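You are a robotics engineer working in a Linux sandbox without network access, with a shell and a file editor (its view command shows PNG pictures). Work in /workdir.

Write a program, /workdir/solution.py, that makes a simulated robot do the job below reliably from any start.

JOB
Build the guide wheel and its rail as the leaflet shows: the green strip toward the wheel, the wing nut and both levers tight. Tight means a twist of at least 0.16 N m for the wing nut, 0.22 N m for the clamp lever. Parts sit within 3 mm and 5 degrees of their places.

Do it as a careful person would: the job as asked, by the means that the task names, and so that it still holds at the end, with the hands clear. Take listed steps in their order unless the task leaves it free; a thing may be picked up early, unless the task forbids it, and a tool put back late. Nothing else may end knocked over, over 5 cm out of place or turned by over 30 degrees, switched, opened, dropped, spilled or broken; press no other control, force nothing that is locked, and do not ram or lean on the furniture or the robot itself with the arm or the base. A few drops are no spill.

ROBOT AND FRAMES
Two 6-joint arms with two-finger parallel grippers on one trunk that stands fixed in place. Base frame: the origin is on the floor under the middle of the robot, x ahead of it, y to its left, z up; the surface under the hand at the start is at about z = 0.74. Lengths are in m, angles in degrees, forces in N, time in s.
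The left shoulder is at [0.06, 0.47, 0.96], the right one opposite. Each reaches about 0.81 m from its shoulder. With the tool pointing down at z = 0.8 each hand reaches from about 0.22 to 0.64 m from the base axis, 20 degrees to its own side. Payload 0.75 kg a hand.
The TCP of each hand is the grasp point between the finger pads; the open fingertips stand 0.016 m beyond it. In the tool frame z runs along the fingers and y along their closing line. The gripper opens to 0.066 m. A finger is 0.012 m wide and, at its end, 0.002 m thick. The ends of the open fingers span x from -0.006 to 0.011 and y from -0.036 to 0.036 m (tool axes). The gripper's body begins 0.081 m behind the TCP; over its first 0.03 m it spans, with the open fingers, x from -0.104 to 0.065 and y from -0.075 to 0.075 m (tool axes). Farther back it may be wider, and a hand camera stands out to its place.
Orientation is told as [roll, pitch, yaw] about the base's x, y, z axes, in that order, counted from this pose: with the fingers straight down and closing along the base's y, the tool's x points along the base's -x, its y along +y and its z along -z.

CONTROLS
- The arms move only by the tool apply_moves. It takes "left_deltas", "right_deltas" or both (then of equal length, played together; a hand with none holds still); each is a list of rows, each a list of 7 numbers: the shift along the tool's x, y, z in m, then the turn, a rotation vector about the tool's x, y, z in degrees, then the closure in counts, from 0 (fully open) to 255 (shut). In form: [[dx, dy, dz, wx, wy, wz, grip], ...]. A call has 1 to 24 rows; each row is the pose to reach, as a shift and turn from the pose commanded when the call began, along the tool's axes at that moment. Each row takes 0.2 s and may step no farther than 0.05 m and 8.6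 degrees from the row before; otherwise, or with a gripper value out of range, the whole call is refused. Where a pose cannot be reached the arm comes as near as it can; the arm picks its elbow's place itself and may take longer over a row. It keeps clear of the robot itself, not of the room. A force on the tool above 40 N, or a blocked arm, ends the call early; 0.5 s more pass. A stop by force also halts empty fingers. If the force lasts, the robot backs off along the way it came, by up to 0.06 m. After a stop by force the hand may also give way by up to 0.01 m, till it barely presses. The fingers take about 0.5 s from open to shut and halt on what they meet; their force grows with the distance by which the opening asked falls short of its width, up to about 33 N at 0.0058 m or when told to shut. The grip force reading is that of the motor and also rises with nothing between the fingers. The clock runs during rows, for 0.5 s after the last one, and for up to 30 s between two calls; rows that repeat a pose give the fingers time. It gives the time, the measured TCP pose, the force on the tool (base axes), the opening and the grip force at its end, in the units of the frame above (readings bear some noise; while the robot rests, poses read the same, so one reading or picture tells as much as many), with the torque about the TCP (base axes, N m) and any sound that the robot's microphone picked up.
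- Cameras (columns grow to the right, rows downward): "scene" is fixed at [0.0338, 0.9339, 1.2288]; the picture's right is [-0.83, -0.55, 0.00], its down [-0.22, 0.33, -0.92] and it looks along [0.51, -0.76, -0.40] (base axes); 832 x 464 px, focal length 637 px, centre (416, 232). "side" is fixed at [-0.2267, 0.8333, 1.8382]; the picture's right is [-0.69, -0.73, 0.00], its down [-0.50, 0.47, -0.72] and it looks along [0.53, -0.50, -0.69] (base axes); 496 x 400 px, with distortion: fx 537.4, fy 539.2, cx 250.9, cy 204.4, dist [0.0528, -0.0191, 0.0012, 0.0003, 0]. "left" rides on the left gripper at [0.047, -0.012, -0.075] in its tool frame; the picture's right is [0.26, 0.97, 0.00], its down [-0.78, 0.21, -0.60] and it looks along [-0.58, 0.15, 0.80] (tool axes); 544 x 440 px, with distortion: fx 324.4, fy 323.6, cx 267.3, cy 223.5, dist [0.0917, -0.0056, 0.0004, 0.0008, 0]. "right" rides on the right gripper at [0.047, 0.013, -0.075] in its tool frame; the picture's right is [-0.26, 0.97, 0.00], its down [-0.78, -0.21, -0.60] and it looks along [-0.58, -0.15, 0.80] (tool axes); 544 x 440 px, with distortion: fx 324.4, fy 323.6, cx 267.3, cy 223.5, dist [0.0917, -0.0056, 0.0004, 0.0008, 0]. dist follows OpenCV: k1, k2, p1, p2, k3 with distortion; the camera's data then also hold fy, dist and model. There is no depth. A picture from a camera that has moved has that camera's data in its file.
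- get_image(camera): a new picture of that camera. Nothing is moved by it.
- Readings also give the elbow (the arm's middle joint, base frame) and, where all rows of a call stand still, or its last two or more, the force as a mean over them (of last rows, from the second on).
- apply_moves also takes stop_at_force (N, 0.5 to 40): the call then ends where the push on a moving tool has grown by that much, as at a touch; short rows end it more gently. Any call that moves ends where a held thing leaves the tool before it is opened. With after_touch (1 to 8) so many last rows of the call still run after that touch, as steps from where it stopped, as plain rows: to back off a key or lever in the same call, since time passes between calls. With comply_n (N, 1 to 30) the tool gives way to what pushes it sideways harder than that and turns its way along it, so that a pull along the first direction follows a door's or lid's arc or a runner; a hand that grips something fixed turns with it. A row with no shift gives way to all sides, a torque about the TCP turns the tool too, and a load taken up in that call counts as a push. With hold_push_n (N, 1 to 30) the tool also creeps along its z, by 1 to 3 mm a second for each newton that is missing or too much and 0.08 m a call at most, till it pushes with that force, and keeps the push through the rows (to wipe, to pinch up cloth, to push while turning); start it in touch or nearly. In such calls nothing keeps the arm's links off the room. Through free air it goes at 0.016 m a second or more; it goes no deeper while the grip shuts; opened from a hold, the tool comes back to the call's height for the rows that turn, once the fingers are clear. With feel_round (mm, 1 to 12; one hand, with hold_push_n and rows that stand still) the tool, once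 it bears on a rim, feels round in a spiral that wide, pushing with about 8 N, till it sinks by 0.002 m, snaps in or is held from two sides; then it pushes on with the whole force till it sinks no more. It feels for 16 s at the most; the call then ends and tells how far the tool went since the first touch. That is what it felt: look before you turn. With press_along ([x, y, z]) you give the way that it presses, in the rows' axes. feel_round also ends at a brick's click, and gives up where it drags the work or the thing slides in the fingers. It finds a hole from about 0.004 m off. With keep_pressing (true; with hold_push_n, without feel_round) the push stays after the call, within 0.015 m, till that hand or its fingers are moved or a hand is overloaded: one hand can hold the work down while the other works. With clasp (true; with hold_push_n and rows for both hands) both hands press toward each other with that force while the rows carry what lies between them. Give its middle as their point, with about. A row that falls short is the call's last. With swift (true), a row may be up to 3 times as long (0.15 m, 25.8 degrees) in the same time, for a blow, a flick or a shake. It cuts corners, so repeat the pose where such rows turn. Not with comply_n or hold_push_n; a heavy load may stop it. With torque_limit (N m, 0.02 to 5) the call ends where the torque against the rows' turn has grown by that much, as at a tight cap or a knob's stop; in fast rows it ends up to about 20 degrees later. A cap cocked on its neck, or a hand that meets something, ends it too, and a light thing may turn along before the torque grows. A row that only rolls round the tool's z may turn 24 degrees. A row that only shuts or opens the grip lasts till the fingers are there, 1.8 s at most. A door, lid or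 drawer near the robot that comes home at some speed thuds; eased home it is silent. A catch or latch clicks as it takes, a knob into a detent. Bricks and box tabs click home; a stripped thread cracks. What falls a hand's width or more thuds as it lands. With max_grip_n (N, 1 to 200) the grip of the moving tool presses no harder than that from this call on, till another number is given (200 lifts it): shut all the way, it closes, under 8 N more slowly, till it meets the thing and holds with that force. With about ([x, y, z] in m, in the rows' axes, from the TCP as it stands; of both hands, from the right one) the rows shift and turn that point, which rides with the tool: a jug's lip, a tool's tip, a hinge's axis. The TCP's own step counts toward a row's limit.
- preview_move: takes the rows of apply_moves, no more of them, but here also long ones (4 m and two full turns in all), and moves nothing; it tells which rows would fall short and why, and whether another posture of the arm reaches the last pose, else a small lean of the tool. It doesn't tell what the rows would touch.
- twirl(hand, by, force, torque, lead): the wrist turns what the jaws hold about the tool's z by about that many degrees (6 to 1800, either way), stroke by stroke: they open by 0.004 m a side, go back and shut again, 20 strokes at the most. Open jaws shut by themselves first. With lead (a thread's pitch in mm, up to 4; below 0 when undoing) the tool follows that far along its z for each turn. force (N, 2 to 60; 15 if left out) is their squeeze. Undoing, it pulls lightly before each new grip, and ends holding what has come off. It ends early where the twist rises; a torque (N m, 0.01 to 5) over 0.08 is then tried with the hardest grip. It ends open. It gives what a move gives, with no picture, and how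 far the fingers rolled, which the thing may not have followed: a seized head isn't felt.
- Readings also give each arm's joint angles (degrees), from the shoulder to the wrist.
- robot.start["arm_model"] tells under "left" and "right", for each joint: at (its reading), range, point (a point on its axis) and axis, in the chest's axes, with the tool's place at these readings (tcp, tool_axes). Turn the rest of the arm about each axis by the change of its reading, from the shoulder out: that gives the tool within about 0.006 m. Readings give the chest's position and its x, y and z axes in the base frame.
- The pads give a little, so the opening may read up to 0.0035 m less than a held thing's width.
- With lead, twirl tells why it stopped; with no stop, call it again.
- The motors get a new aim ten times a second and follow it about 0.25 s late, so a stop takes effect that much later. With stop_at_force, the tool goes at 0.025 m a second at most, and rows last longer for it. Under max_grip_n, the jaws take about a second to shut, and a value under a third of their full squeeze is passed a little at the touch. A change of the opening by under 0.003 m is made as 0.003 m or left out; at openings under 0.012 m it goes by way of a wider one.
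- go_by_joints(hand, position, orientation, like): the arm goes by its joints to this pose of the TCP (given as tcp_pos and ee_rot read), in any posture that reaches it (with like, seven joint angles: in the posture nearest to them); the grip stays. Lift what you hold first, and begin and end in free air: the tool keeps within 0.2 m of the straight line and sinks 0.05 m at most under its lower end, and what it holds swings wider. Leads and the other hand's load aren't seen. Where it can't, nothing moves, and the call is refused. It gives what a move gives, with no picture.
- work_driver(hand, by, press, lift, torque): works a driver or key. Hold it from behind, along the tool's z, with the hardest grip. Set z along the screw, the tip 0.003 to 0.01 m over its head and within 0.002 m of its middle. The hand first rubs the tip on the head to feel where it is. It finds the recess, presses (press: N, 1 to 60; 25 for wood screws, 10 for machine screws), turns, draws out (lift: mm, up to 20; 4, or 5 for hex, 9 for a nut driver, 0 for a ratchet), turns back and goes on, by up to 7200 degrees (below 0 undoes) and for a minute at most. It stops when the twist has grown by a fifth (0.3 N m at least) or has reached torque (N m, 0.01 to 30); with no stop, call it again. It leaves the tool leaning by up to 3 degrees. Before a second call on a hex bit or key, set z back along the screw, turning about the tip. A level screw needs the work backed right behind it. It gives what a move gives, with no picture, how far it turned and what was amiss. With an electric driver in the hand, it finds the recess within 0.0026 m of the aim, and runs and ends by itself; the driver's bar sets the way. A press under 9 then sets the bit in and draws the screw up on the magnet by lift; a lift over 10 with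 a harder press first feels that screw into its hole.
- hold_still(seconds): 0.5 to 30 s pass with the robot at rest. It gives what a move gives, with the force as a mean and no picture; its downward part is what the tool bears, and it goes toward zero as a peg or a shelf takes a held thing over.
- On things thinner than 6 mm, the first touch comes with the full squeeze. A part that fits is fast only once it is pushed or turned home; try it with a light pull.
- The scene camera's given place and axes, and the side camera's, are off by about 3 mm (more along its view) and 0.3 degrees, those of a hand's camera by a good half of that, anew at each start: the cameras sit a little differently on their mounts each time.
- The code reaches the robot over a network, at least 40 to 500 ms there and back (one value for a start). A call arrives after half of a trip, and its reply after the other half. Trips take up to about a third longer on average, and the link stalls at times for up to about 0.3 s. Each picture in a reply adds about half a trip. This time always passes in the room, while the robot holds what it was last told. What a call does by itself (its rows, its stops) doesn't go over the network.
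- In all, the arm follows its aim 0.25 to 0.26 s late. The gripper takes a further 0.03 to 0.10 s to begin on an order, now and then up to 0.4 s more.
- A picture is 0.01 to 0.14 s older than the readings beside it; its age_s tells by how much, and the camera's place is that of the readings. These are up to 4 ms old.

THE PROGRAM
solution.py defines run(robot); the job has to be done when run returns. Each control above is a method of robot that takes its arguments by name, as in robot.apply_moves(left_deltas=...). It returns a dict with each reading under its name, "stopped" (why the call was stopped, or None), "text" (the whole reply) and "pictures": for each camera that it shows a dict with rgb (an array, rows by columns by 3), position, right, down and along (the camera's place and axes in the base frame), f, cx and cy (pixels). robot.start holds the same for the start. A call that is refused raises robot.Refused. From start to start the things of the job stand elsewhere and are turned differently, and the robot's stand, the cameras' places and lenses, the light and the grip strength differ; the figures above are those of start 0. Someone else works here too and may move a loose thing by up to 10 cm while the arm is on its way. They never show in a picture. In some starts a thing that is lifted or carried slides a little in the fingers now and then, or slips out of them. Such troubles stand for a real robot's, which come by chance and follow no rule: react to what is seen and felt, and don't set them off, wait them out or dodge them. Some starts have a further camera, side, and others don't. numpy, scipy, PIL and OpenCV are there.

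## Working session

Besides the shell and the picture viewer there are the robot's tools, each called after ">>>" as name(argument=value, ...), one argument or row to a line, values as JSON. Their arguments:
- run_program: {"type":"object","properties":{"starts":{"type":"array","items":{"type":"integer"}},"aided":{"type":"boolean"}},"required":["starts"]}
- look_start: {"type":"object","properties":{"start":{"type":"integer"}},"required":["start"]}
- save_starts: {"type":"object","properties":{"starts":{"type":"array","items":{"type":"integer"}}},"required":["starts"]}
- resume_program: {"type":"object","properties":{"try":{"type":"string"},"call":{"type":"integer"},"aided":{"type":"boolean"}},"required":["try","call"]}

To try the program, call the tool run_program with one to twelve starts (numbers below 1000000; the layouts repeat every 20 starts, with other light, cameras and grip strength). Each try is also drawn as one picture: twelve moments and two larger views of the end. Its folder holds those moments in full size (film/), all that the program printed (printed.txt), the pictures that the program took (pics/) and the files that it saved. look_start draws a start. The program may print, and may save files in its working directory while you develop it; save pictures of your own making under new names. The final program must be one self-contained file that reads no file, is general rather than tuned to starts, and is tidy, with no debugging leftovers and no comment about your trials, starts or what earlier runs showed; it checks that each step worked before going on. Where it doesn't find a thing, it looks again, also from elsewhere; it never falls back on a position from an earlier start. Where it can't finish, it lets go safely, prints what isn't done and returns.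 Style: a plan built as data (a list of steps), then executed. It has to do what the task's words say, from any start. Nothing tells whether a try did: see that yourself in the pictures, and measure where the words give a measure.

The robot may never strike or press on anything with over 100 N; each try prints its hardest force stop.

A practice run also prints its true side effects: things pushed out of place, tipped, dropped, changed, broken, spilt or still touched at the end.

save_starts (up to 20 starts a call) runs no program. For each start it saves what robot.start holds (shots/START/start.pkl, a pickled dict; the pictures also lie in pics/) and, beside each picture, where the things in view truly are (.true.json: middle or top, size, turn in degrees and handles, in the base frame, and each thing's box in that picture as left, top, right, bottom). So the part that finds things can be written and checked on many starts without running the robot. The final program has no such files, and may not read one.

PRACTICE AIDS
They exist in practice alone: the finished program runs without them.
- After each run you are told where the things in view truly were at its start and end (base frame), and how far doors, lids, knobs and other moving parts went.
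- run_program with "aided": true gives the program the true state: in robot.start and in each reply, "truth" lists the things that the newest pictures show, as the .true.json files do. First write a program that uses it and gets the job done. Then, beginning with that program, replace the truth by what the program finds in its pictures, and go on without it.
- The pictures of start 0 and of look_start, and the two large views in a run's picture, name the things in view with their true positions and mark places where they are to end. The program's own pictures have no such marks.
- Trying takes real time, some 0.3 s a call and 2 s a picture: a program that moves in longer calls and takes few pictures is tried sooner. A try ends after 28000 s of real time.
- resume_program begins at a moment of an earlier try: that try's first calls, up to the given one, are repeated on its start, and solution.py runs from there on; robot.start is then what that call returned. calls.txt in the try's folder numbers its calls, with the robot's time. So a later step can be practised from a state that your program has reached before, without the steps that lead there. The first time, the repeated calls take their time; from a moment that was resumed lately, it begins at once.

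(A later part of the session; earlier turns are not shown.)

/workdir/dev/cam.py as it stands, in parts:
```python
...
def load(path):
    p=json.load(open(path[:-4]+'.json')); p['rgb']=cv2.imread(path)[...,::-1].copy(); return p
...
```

View /workdir/start0/pics/000_scene.png

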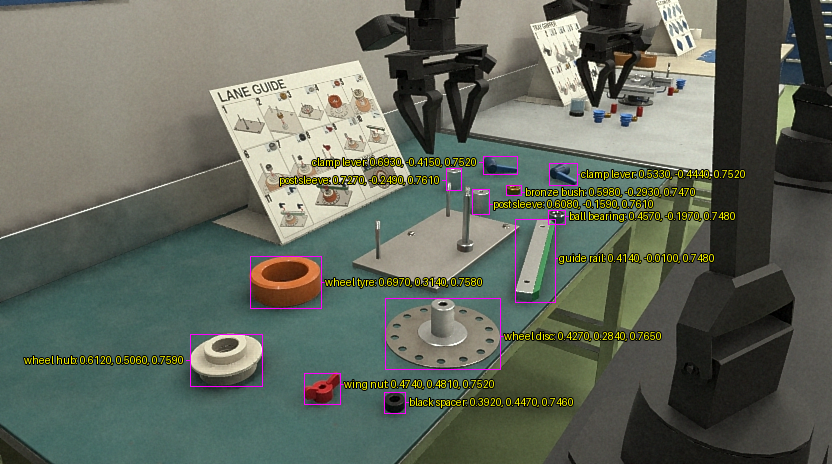

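```bash
cd /workdir; cat dev/cam.py dev/pl1.py dev/fg1.py dev/sv3.py dev/sheet.py; ls shots/0 shots/0/pics; cat shots/0/pics/000_scene.true.json | head -c 5000
```

```text
import numpy as np, cv2, pickle, json, glob
def K(p): return np.array([[p['f'],0,p['cx']],[0,p.get('fy',p['f']),p['cy']],[0,0,1.]])
def D(p): return np.array(p.get('dist',np.zeros(5)),float)
def Rc(p):
    M=np.array([p['right'],p['down'],p['along']],float); u,s,v=np.linalg.svd(M); return u@v
def proj(p,X):
    X=np.asarray(X,float).reshape(-1,3)
    c=(X-np.array(p['position']))@Rc(p).T
    return cv2.projectPoints(c,np.zeros(3),np.zeros(3),K(p),D(p))[0].reshape(-1,2)
def rays(p,uv):
    n=cv2.undistortPoints(np.asarray(uv,float).reshape(-1,1,2),K(p),D(p)).reshape(-1,2)
    return np.c_[n,np.ones(len(n))]@Rc(p)
def onz(p,uv,z):
    d=rays(p,uv); o=np.array(p['position']); return o+d*((z-o[2])/d[:,2])[:,None]
def start(i): return pickle.load(open(f'/workdir/shots/{i}/start.pkl','rb'))
def truth(i): return json.load(open(f'/workdir/shots/{i}/pics/000_scene.true.json'))['things']
def top(p,x0,x1,y0,y1,z,res=0.001):
    xs=np.arange(x1,x0,-res); ys=np.arange(y1,y0,-res)
    X,Y=np.meshgrid(xs,ys,indexing='ij')
    P=np.c_[X.ravel(),Y.ravel(),np.full(X.size,z)]
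    uv=proj(p,P).astype(np.float32).reshape(*X.shape,2)
    dep=((P-np.array(p['position']))@np.array(p['along'])).reshape(X.shape)
    uv[dep<0.02]=-10
    return cv2.remap(p['rgb'],uv[...,0],uv[...,1],cv2.INTER_CUBIC)
def load(path):
    p=json.load(open(path[:-4]+'.json')); p['rgb']=cv2.imread(path)[...,::-1].copy(); return p
def save(name,rgb): cv2.imwrite(name,np.ascontiguousarray(rgb[...,::-1]))
from vis0 import *
import cam
zp=0.008
def plate(D=(-.035,.135,.15)):
    x0,x1,w=D; c=[[x0,-w,zp],[x1,-w,zp],[x1,w,zp],[x0,w,zp]]
    return edges([(seg(c[i],c[(i+1)%4],n),RED) for i,n in enumerate((30,50,30,50))])
def coarse(p):
    t=cam.top(p,.2,.9,-.45,.45,0.748,0.004).astype(float)
    m=((t[...,0]>0.88*t[...,1])&(t.sum(2)>150)).astype(np.float32)-((t[...,0]<0.8*t[...,1])).astype(np.float32)
    k=-np.ones((42+10,75+10),np.float32); k[5:-5,5:-5]=0.5
    s=cv2.matchTemplate(m,k,cv2.TM_CCORR); i,j=np.unravel_index(s.argmax(),s.shape)
    return np.array([.9-(i+26)*.004-.05,.45-(j+42.5)*.004]),s.max()
out={}
for i in range(20):
    st=cam.start(i); r=[]
    for c in ('scene','side'):
        p=st['pictures'][c]; xy,s=coarse(p); pic=Pic(p)
        def model(x,k):
            R=rz(x[2]); return *plate(),R.T@pic.R,R.T@(pic.t-[x[0],x[1],.74])
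        x,C,info=fit([pic],model,[*xy,0],[.02,.02,.05],sigs=(6,5,3,2,1.5,1))
        r.append([*x[:2],np.degrees(x[2]),info[0][3].mean()])
    r=np.array(r); a=r[np.argmax(r[:,3])][:2] if np.abs(r[0,:2]-r[1,:2]).max()>.03 else r[:,:2].mean(0); out[i]=a
    d=lambda h,p:np.hypot(*(np.array(p[:2])-SH[h][:2]))
    T={}
    for t in cam.truth(i): T.setdefault(t['name'].split()[-1],[]).append(t)
    print(i,np.round(a,3).tolist(),'yaw',r[:,2].round(1),'dif',np.round((r[0,:2]-r[1,:2])*1e3),'axle L/R %.3f %.3f'%(d('left',a),d('right',a)),'stud %.3f %.3f'%(d('left',a+[.105,.115]),d('right',a+[.105,-.115])),' '.join(k[:4]+':'+','.join('%.2f'%d('left' if k in('disc','tyre','hub','spacer','nut') else 'right',t['centre']) for t in v) for k,v in T.items()))
pickle.dump(out,open('axles.pkl','wb'))
for i in range(20):
    print(i,[(t['name'].split()[-1],t['centre'][:2],t['yaw']) for t in cam.truth(i) if t['name'].split()[-1] in('rail','lever')])
from vis0 import *
import cam
from scipy.optimize import least_squares
sys=__import__('sys'); sys.path.insert(0,'/workdir/src'); import a_base as B
pics=[p for p in runpics('009_start0')]; G=[.066,.0494,.0329,.0163,0,.066]*2
for p,g in zip(pics,G): p.g=g; p.k=int(p.hand=='left'); p.mask[:]=False
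pics=[p for p in pics if p.g>.01]
for s in range(1,20):
    st=cam.start(s)
    for h in ('left','right'):
        p=Pic(st['pictures'][h],h); p.g=.066; p.k=max(q.k for q in pics)+1; p.mask[:]=False; pics.append(p)
# initial points by triangulation
M=B.CAMERA_MOUNT['right']; p0=pics[0]
def tri(obs):
    f=lambda X:np.ravel([p0.proj(X*[1,s,1]+[0,s*g/2,0],M[:3,:3],M[:3,3])[0]-np.array(uv)/1.2 for s,g,uv in obs])
    r=least_squares(f,[0,0,0.]); return r.x*1e3,r.fun
print(tri([(1,.066,(447,139)),(1,.0494,(410,149)),(1,.0329,(377,157)),(1,.0163,(343,166)),(-1,.066,(189,206)),(-1,.0494,(219,198)),(-1,.0329,(248,191)),(-1,.0163,(279,183))]))
print(tri([(1,.066,(450,178)),(1,.0494,(414,186)),(-1,.066,(205,237)),(-1,.0494,(234,229)),(-1,.0329,(262,223)),(-1,.0163,(292,216))]))
D0=np.array([.006,.0005,.016,-.006,0,.016,-.02,0.0,.025,.03])
def finger(D,s,g):
    A=D[0:3]; Bp=D[3:6]; C=np.array([D[6],D[7],-.05]); Dd=np.array([D[8],D[9],-.03]); f=lambda X:X*[1,s,1]+[0,s*g/2,0]
    A2=A+[0,.0015,0]
    return [(seg(f(A),f(Bp),6),ANY),(seg(f(Bp),f(C),20),ANY),(seg(f(A2),f(A2+(Dd-A2)*(.5 if g>.04 else .3)),12),ANY)]
def line(obs,z,P0):
    def f(X):
        o=[]
        for s,g,uv in obs:
            a,b=p0.proj(np.array([P0,[*X,z]])*[1,s,1]+[0,s*g/2,0],M[:3,:3],M[:3,3]); d=(b-a)/np.linalg.norm(b-a); e=np.array(uv)/1.2-a; o.append(d[0]*e[1]-d[1]*e[0])
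        return o
    r=least_squares(f,[0,0.01]); print(r.x*1e3,r.fun); return r.x
D0[6:8]=line([(1,.066,(653,513)),(1,.0494,(582,527)),(1,.0329,(517,527)),(-1,.066,(140,527)),(-1,.0494,(183,527)),(-1,.0329,(227,527))],-.05,D0[3:6])
D0[8:10]=line([(1,.066,(653,140)),(1,.0494,(653,160)),(1,.0329,(615,183)),(-1,.066,(0,297)),(-1,.0494,(0,322)),(-1,.0329,(40,313))],-.03,D0[0:3]+[0,.0015,0])
n=len(D0); K=max(p.k for p in pics)+1
def model(x,i):
    p=pics[i]; T=B.twisted(B.CAMERA_MOUNT[p.hand],x[n+6*p.k:n+6*p.k+6]); return *edges(finger(x,1,p.g)+finger(x,-1,p.g)),T[:3,:3],T[:3,3]
x,C,info=fit(pics,model,np.r_[D0,np.zeros(6*K)],[.005]*n+([.003]*3+[.0017]*3)*K,sigs=(10,8,6,4,3,2,1.5,1,1),active=lambda i:list(range(n))+list(range(n+6*pics[i].k,n+6*pics[i].k+6)))
print(x[:n]*1e3,np.sqrt(np.diag(C))[:n]*1e3); X=x[n:].reshape(-1,6); print(np.c_[np.degrees(X[:,:3]),X[:,3:]*1e3][[0,1,16,17,28,29]]); print(np.degrees(X[:,:3].std(0)),X[:,3:].std(0)*1e3, np.sqrt(np.diag(C))[-6:]*1e3); print([round(float(i[3].sum()/i[4].sum()),2) for i in info])
sheet([draw(p,i,1) for p,i in zip(pics[:12],info)],4)
import sys; sys.path.insert(0,'/workdir/src')
import a_base as B
from lib1 import *
import glob
K=np.array([.22,.34,.3,1.4,.8,1.2])
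for hh in ('right','left'):
  D=[]
  for f in ['/workdir/runs/009_start0/log.pkl','/workdir/runs/007_start0/log.pkl']:
    log=pickle.load(open(f,'rb'))
    for name,k,r,cmd,_ in log:
        if name=='go_by_joints' and k['hand']==hh:
            h=k['hand']; q=fine_q(h,r); T,ax,pt=B.chain(SH[h],q); c=cmd[h]
            tau=(ax*(np.cross(pt[3]-pt,r[h+'_force'])+np.array(r[h+'_torque']))).sum(1); G=B.weight_arms(ax,pt,T)
            s=np.array([0,G[1]@[-2,-1.5,-.64],G[2]@[0,-2.1,0]+.14,-3.1*G[3,2],-1.3*G[4,2],0])-K*tau
            if np.abs(c-q).max()<.06: D.append((c,q+np.radians(s)))
  C=[fk(hh,d[0]) for d in D]; E=[fk(hh,d[1]) for d in D]
  print(hh,len(D),'pos err',np.std([e[0]-c[0] for c,e in zip(C,E)],0)*1e3,'rot err',np.degrees(np.std([Rot.from_matrix(e[1]@c[1].T).as_rotvec() for c,e in zip(C,E)],0)),'tool',np.degrees(np.std([Rot.from_matrix(c[1].T@e[1]).as_rotvec() for c,e in zip(C,E)],0)),'joint',np.degrees(np.std([d[1]-d[0] for d in D],0)))
  reps={'joint':None,'pos':lambda T:T[0]*10,'euler':lambda T:np.radians(rpy(T[1])),'eulR':lambda T:Rot.from_matrix(T[1]).as_euler('xyz'),'rv':lambda T:Rot.from_matrix(T[1]).as_rotvec(),'rv0':lambda T:Rot.from_matrix(T[1]@R0).as_rotvec(),'quat':lambda T:2*Rot.from_matrix(T[1]).as_quat(canonical=True),'mat':lambda T:T[1].ravel()}
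  for n,fn in reps.items():
    v=np.array([fn(c) for c in C]) if fn else np.array([d[0] for d in D]); e=(np.array([fn(c) for c in E]) if fn else np.array([d[1] for d in D]))-v; out=[]
    for j in range(v.shape[1]):
        ok=np.abs(e[:,j])<.05; ee=e[ok,j]-e[ok,j].mean(); fr=np.arange(30,900,.05); z=np.abs(np.exp(2j*np.pi*np.outer(fr,v[ok,j]))@ee)/len(ee)/ee.std(); out.append('%.5f:%.2f'%(1/fr[z.argmax()],z.max()))
    print('  ',n,*out)
import sys,cv2,glob,numpy as np,os
# sheet.py rundir [first last] [cols] [scale]
d=sys.argv[1]; a=int(sys.argv[2]) if len(sys.argv)>2 else 0; b=int(sys.argv[3]) if len(sys.argv)>3 else 999
cols=int(sys.argv[4]) if len(sys.argv)>4 else 4; sc=float(sys.argv[5]) if len(sys.argv)>5 else 1
f=[x for x in sorted(glob.glob(d+'/pics/*.png'),key=lambda x:int(os.path.basename(x).split('_')[0])) if not os.path.basename(x).startswith('000_')][a:b]
ims=[]
for k,x in enumerate(f):
    im=cv2.imread(x)
    if im.shape[1]!=544: im=cv2.resize(im,(544,int(544*im.shape[0]/im.shape[1])),interpolation=cv2.INTER_AREA); im=np.vstack([im,np.zeros((440-im.shape[0],544,3),np.uint8)])
    im=cv2.resize(im,None,fx=sc,fy=sc,interpolation=cv2.INTER_AREA)
    cv2.putText(im,f'{a+k}:'+os.path.basename(x)[:-4],(4,16),0,0.55,(0,255,255),1); ims.append(im)
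while len(ims)%cols: ims.append(ims[0]*0)
cv2.imwrite('/workdir/out/a.png',np.vstack([np.hstack(ims[k:k+cols]) for k in range(0,len(ims),cols)]))
print(len(f))
shots/0:
pics
start.pkl

shots/0/pics:
000_left.json
000_left.png
000_left.true.json
000_right.json
000_right.png
000_right.true.json
000_scene.json
000_scene.png
000_scene.true.json
000_side.json
000_side.png
000_side.true.json
{"time_s": 0.0, "things": [{"name": "bronze bush", "centre": [0.598, -0.293, 0.747], "size": [0.032, 0.032, 0.014], "yaw": 45.0, "tilt": 0, "foot_top_z": [0.74, 0.754], "box": [506, 185, 521, 195]}, {"name": "wheel disc", "centre": [0.427, 0.284, 0.765], "size": [0.16, 0.16, 0.05], "yaw": -8.0, "tilt": 0, "foot_top_z": [0.74, 0.79], "box": [385, 298, 500, 369]}, {"name": "wheel tyre", "centre": [0.697, 0.314, 0.758], "size": [0.108, 0.108, 0.036], "yaw": 126.0, "tilt": 0, "foot_top_z": [0.74, 0.776], "box": [250, 256, 321, 308]}, {"name": "wheel hub", "centre": [0.612, 0.506, 0.759], "size": [0.088, 0.088, 0.038], "yaw": -145.0, "tilt": 0, "foot_top_z": [0.74, 0.778], "box": [190, 334, 262, 386]}, {"name": "ball bearing", "centre": [0.457, -0.197, 0.748], "size": [0.032, 0.032, 0.016], "yaw": 131.0, "tilt": 0, "foot_top_z": [0.74, 0.756], "box": [548, 210, 565, 224]}, {"name": "black spacer", "centre": [0.392, 0.447, 0.746], "size": [0.024, 0.024, 0.012], "yaw": 92.0, "tilt": 0, "foot_top_z": [0.74, 0.752], "box": [384, 392, 405, 413]}, {"name": "guide rail", "centre": [0.414, -0.01, 0.748], "size": [0.3, 0.035, 0.016], "yaw": -72.0, "tilt": 0, "foot_top_z": [0.74, 0.756], "box": [515, 219, 555, 302]}, {"name": "post sleeve", "centre": [0.727, -0.249, 0.761], "size": [0.033, 0.033, 0.042], "yaw": 106.0, "tilt": 0, "foot_top_z": [0.74, 0.782], "box": [446, 168, 461, 190]}, {"name": "post sleeve",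 "centre": [0.608, -0.159, 0.761], "size": [0.033, 0.033, 0.042], "yaw": -164.0, "tilt": 0, "foot_top_z": [0.74, 0.782], "box": [472, 189, 489, 214]}, {"name": "wing nut", "centre": [0.474, 0.481, 0.752], "size": [0.048, 0.024, 0.025], "yaw": 76.0, "tilt": 0, "foot_top_z": [0.74, 0.765], "box": [304, 373, 340, 404]}, {"name": "clamp lever", "centre": [0.533, -0.444, 0.752], "size": [0.078, 0.032, 0.043], "yaw": 165.0, "tilt": 95, "foot_top_z": [0.73, 0.775], "box": [549, 163, 577, 185]}, {"name": "clamp lever", "centre": [0.693, -0.415, 0.752], "size": [0.078, 0.032, 0.043], "yaw": -139.0, "tilt": 95, "foot_top_z": [0.73, 0.775], "box": [483, 156, 517, 174]}]}
```

```bash
cd /workdir; ls runs/004_start0/pics/*.png | wc -l; python3 dev/sheet.py runs/004_start0 0 40 5 0.7; ls out; cp out/a.png out/b.png
```

```text
34
30
a.png
b.png
h0.png
h1.png
l7.png
sc0.png
sc12.png
sc18.png
sc6.png
tops.png
```

View /workdir/out/b.png

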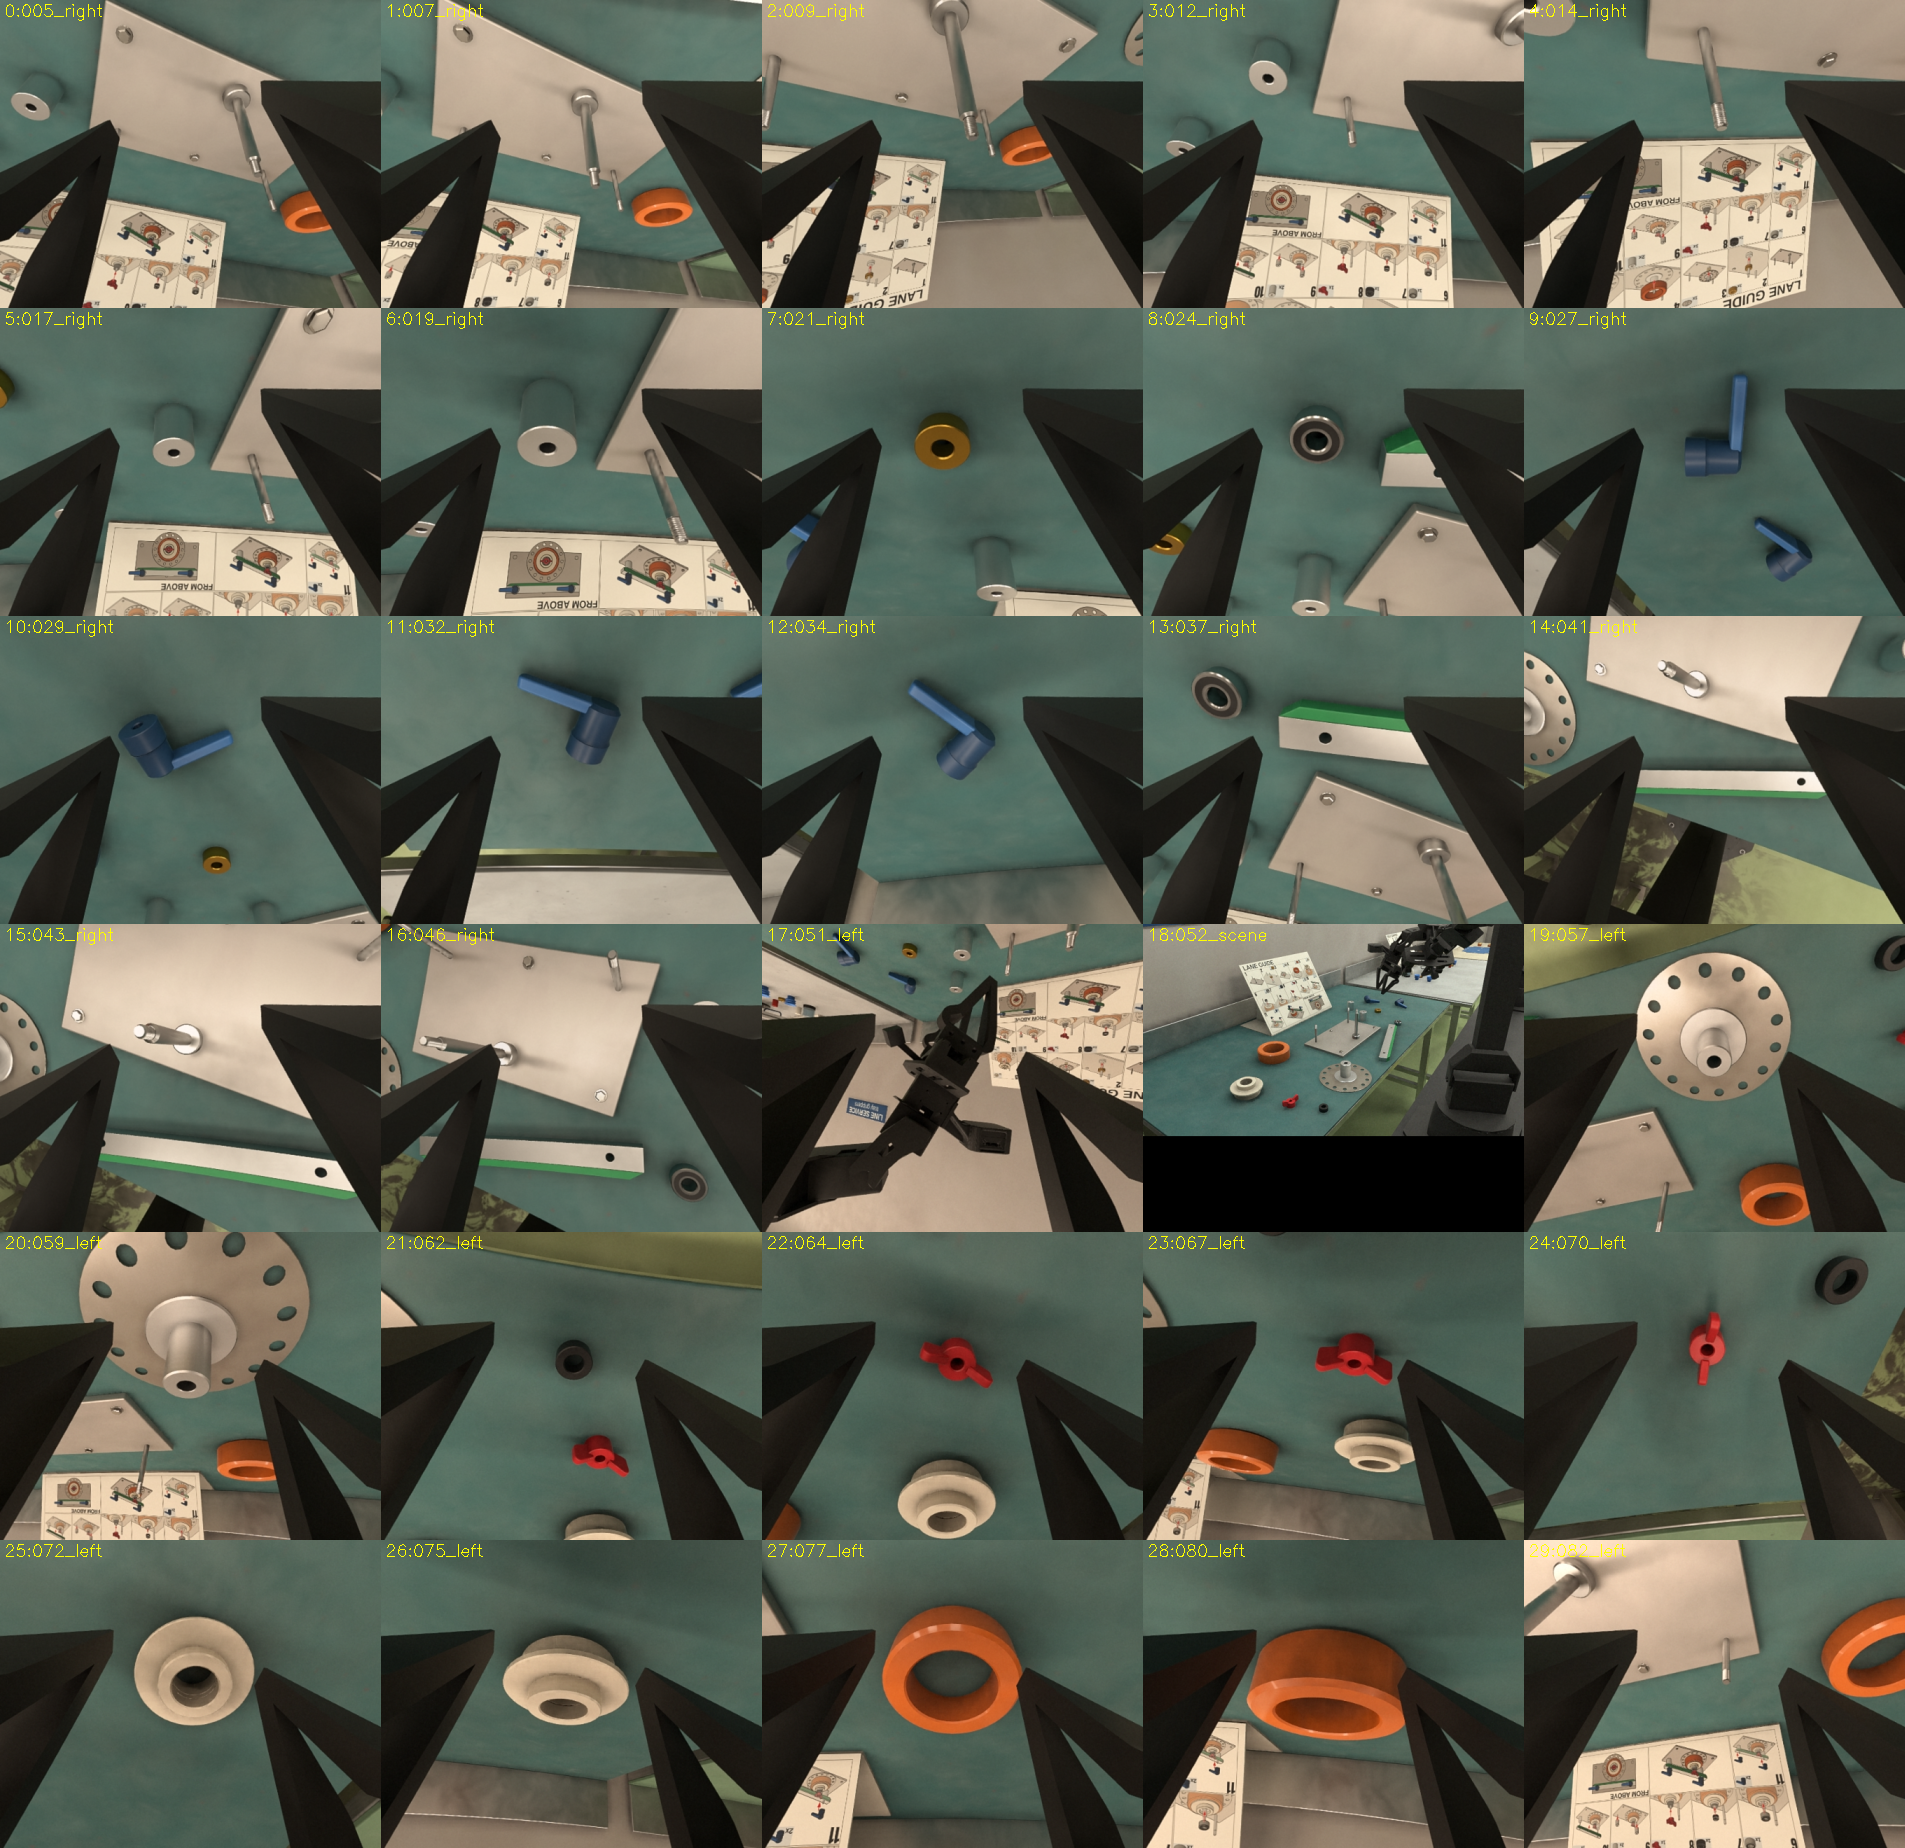

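```bash
cd /workdir; python3 - <<'E'
import cv2,glob,numpy as np
f=[x for x in sorted(glob.glob('runs/009_start0/pics/*.png')) if '/000_' not in x]
ims=[(255*(cv2.imread(x)/255.)**.5).astype(np.uint8) for x in f[:5]+f[7:10]]
cv2.imwrite('out/a.png',np.vstack([np.hstack(ims[:4]),np.hstack(ims[4:])]))
E
```

```text
(no output)
```

View /workdir/out/a.png

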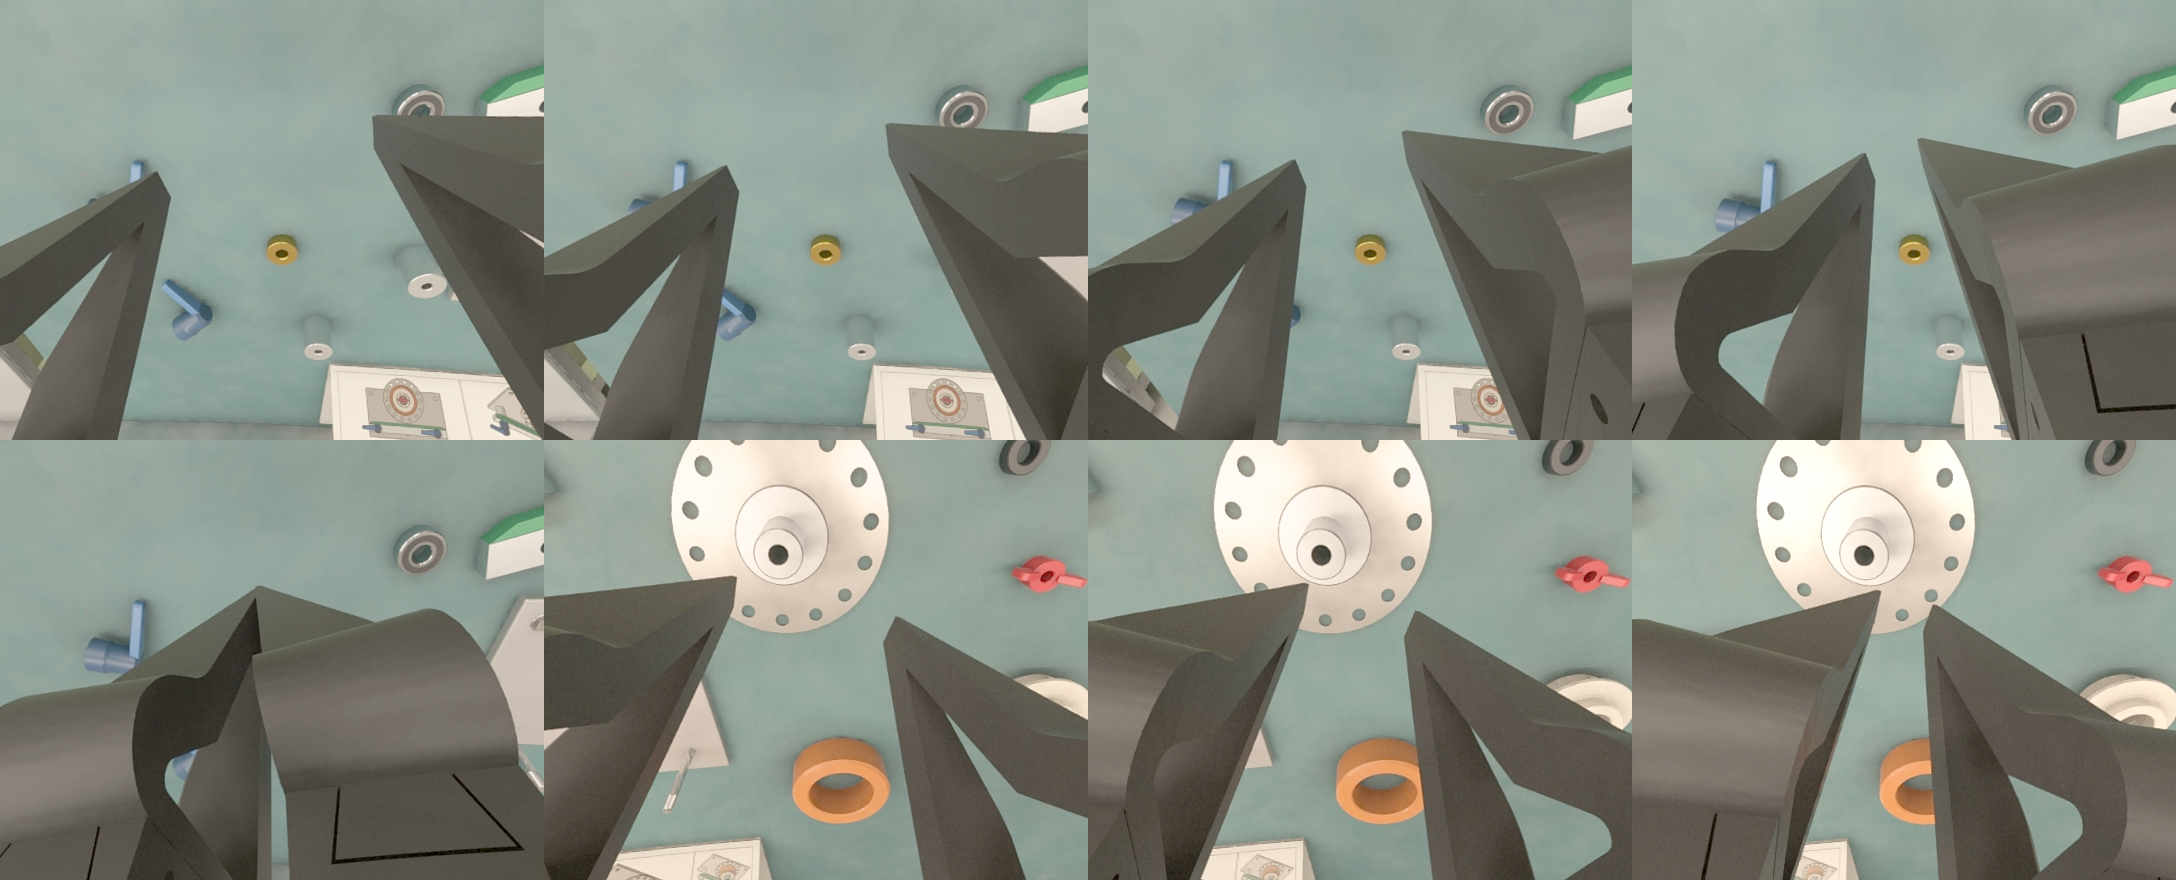

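```bash
cd /workdir; cat dev/em2.py | head -30; cat dev/lib0.py | head -44; python3 - <<'E'
import pickle
log=pickle.load(open('/workdir/runs/008_start0/log.pkl','rb'))
for l in log[:8]: print(l[0],l[1],list(l[2])[:30] if isinstance(l[2],dict) else l[2])
E
cat runs/008_start0/pics/005_*.json; ls runs/008_start0/pics | head -20
```

```text
from vis0 import *
from scipy.optimize import least_squares
import cam
ax=pickle.load(open('axles.pkl','rb')); ax[0]=np.array([.538,.02])
def tau(h,q,r):
    P,R,a,pt=chain(h,q); return (a*(np.cross(pt[3]-pt,r[h+'_force'])+np.array(r[h+'_torque']))).sum(1)
def data(s):
    log=pickle.load(open(f'/workdir/runs/008_start{s}/log.pkl','rb')); P=pickle.load(open(f'poses{s}.pkl','rb')); out=[]; k=0; st=cam.start(s); M={}
    for h in SH:
        p,Q=fk(h,fine_q(h,st)); c=st['pictures'][h]; M[h]=Q.T@Rc(c).T,Q.T@(c['position']-p)
    for i,l in enumerate(log):
        if l[0]=='get_image':
            r=log[i-1][2]; name,h,R0_,t0,R,t,C,sc=P[k]; k+=1
            q0=fine_q(h,r); Q=R0_@M[h][0].T; q=ik(h,t0-Q@M[h][1],Q,q0)
            out.append(dict(h=h,q=q,q0=q0,tau=tau(h,q,r),c=l[3][h],mR=M[h][0],mt=M[h][1],R=R,t=t,C=C,s=s,g=grav(h,q)))
    return out,M
if __name__=='__main__':
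  D=[]
  for k,s in enumerate((0,8,14)):
    d,M=data(s); print({h:(np.round(Rot.from_matrix(m[0]).as_rotvec(),4).tolist(),m[1]*1e3) for h,m in M.items()})
    for m in d: m['k']=k; m['a']=2*k+(m['h']=='right')
    D+=d
  print('creep',np.degrees(np.std([m['q']-m['q0'] for m in D],0)))
  for mode in (0,1,2,3):
    def res(x,raw=False):
        o=[]; G=x[:19]; A=x[19:19+72].reshape(6,12); B=x[91:].reshape(3,4)
        for m in D:
            g=m['g']; a=A[m['a']]; dq=a[:6].copy(); b=B[m['k']]
            if mode>0: dq[1]+=G[0]*g[1,0]+G[1]*g[1,2]+G[2]*g[1,3]; dq[2]+=G[3]*g[2,2]+G[4]*g[2,3]; dq[3]+=G[5]*g[3,3]; dq[4]+=G[6]*g[4,3]
            if mode>1: dq+=G[7:13]*m['tau']*.1
import numpy as np, pickle, os
from scipy.spatial.transform import Rotation as Rot
R0=np.diag([-1.,1,-1])
def Rof(r): return Rot.from_euler('xyz',r,degrees=True).as_matrix()@R0
def rpy(R): return Rot.from_matrix(R@R0).as_euler('xyz',degrees=True)
def rv(v): return Rot.from_rotvec(np.radians(v)).as_matrix()
SH={'left':np.array([.06,.47,.96]),'right':np.array([.06,-.47,.96])}
def lean_R(h,p,lean,spin=0,az=None):
    d=np.array(p)-SH[h]
    if az is None: az=np.degrees(np.arctan2(d[1],d[0]))
    return rv([0,0,az])@rv([0,-lean,0])@rv([0,0,spin])@R0
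def reach(h,p,R): return np.linalg.norm(np.array(p)-0.2*R[:,2]-SH[h])
class Rig:
    def __init__(s,robot):
        s.r=robot; s.last=robot.start; s.grip={'left':0,'right':0}; s.log=[]; s.cmd={}
    def call(s,name,**k):
        r=getattr(s.r,name)(**k)
        if 'left_tcp_pos' in r: s.last=r
        s.log.append((name,k,{a:(b if a!='pictures' else {c:{x:y for x,y in p.items() if x!='rgb'} for c,p in b.items()}) for a,b in r.items()}))
        return r
    def dump(s): pickle.dump(s.log,open('log.pkl','wb'))
    def pose(s,h): return np.array(s.last[h+'_tcp_pos']),Rof(s.last[h+'_ee_rot'])
    def joints(s,h,p,R):
        r=s.call('go_by_joints',hand=h,position=list(map(float,p)),orientation=list(map(float,rpy(R))))
        s.cmd[h]=(np.array(p,float),R); return r
    def line(s,h,p,R,step=0.03,ang=8,grip=None,hold=0,**k):
        p0,Ra=s.cmd[h]
        if grip is not None: s.grip[h]=grip
        d=Ra.T@(np.array(p)-p0); w=np.degrees(Rot.from_matrix(Ra.T@R).as_rotvec())
        n=max(1,int(np.ceil(max(np.linalg.norm(d)/step,np.linalg.norm(w)/ang))))
        if n+hold>24:
            s.line(h,p0+Ra@d/2,Ra@rv(w/2),step,ang); return s.line(h,p,R,step,ang,hold=hold,**k)
        rows=[[*map(float,d*min(1,i/n)),*map(float,w*min(1,i/n)),s.grip[h]] for i in range(1,n+1+hold)]
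        r=s.call('apply_moves',**{h+'_deltas':rows},**k)
        s.cmd[h]=(np.array(p,float),R); return r
    def rep(s,h,tag=''):
        p,R=s.pose(h); c,Rc=s.cmd[h]; L=s.last
        print(tag,h,'t',L['clock'],'cmd',c.round(4),'err mm',((p-c)*1000).round(1),'rot',np.degrees(Rot.from_matrix(R@Rc.T).as_rotvec()).round(1),'F',L[h+'_force'],'T',L[h+'_torque'],'q',L[h+'_joint angles'],'w',L[h+'_grip_width'],L[h+'_finger_force'],L['stopped'],list(L['pictures']))
CAM={'left':np.array([0.047,-0.012,-0.075]),'right':np.array([0.047,0.013,-0.075])}
def view(h,X,dist,lean,spin=0,az=None,off=-0.0):
    "tool pose whose camera looks past the TCP at X, dist beyond the TCP"
    R=lean_R(h,X,lean,spin,az)
    d=-CAM[h]+np.array([off,0,0]); d/=np.linalg.norm(d)
    return np.array(X)-R@(CAM[h]+d*(dist+0.089)),R
go_by_joints {'hand': 'left', 'position': [0.30000000000000004, 0.44999999999999996, 1.0], 'orientation': [1.3468842532091888e-16, 0.0, 2.641306897231963e-16]} ['stopped', 'text', 'clock', 'left_tcp_pos', 'left_ee_rot', 'left_force', 'left_torque', 'left_grip_width', 'left_finger_force', 'left_joint angles', 'left_elbow', 'right_tcp_pos', 'right_ee_rot', 'right_force', 'right_torque', 'right_grip_width', 'right_finger_force', 'right_joint angles', 'right_elbow', 'chest position', 'chest axes', 'pictures']
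go_by_joints {'hand': 'right', 'position': [0.30000000000000004, -0.44999999999999996, 1.0], 'orientation': [-1.3468842532091888e-16, 0.0, -2.641306897231963e-16]} ['stopped', 'text', 'clock', 'left_tcp_pos', 'left_ee_rot', 'left_force', 'left_torque', 'left_grip_width', 'left_finger_force', 'left_joint angles', 'left_elbow', 'right_tcp_pos', 'right_ee_rot', 'right_force', 'right_torque', 'right_grip_width', 'right_finger_force', 'right_joint angles', 'right_elbow', 'chest position', 'chest axes', 'pictures']
go_by_joints {'hand': 'right', 'position': [0.3767248300611911, -0.27028302227757733, 1.0319717192226876], 'orientation': [-27.095854806040713, -25.772297187027007, 74.37921058004886]} ['stopped', 'text', 'clock', 'left_tcp_pos', 'left_ee_rot', 'left_force', 'left_torque', 'left_grip_width', 'left_finger_force', 'left_joint angles', 'left_elbow', 'right_tcp_pos', 'right_ee_rot', 'right_force', 'right_torque', 'right_grip_width', 'right_finger_force', 'right_joint angles', 'right_elbow', 'chest position', 'chest axes', 'pictures']
hold_still {'seconds': 0.5} ['stopped', 'text', 'clock', 'left_tcp_pos', 'left_ee_rot', 'left_force', 'left_mean force', 'left_torque', 'left_grip_width', 'left_finger_force', 'left_joint angles', 'left_elbow', 'right_tcp_pos', 'right_ee_rot', 'right_force', 'right_mean force', 'right_torque', 'right_grip_width', 'right_finger_force', 'right_joint angles', 'right_elbow', 'chest position', 'chest axes', 'pictures']
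get_image {'camera': 'right'} ['stopped', 'text', 'taken', 'pictures']
go_by_joints {'hand': 'right', 'position': [0.47858703447844236, -0.14302070817835127, 1.0239713603887024], 'orientation': [-25.36385855574291, 12.526511413260327, 131.82468262262768]} ['stopped', 'text', 'clock', 'left_tcp_pos', 'left_ee_rot', 'left_force', 'left_torque', 'left_grip_width', 'left_finger_force', 'left_joint angles', 'left_elbow', 'right_tcp_pos', 'right_ee_rot', 'right_force', 'right_torque', 'right_grip_width', 'right_finger_force', 'right_joint angles', 'right_elbow', 'chest position', 'chest axes', 'pictures']
go_by_joints {'hand': 'right', 'position': [0.47982929211120323, -0.15217978151055234, 1.0237718977545405], 'orientation': [-24.832228956939517, 10.31723694925052, 129.34099359348608]} ['stopped', 'text', 'clock', 'left_tcp_pos', 'left_ee_rot', 'left_force', 'left_torque', 'left_grip_width', 'left_finger_force', 'left_joint angles', 'left_elbow', 'right_tcp_pos', 'right_ee_rot', 'right_force', 'right_torque', 'right_grip_width', 'right_finger_force', 'right_joint angles', 'right_elbow', 'chest position', 'chest axes', 'pictures']
hold_still {'seconds': 0.5} ['stopped', 'text', 'clock', 'left_tcp_pos', 'left_ee_rot', 'left_force', 'left_mean force', 'left_torque', 'left_grip_width', 'left_finger_force', 'left_joint angles', 'left_elbow', 'right_tcp_pos', 'right_ee_rot', 'right_force', 'right_mean force', 'right_torque', 'right_grip_width', 'right_finger_force', 'right_joint angles', 'right_elbow', 'chest position', 'chest axes', 'pictures']
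000_left.json
000_left.png
000_right.json
000_right.png
000_scene.json
000_scene.png
000_side.json
000_side.png
006_right.json
006_right.png
011_right.json
011_right.png
014_right.json
014_right.png
019_right.json
019_right.png
023_right.json
023_right.png
028_right.json
028_right.pngcat: 'runs/008_start0/pics/005_*.json': No such file or directory
```

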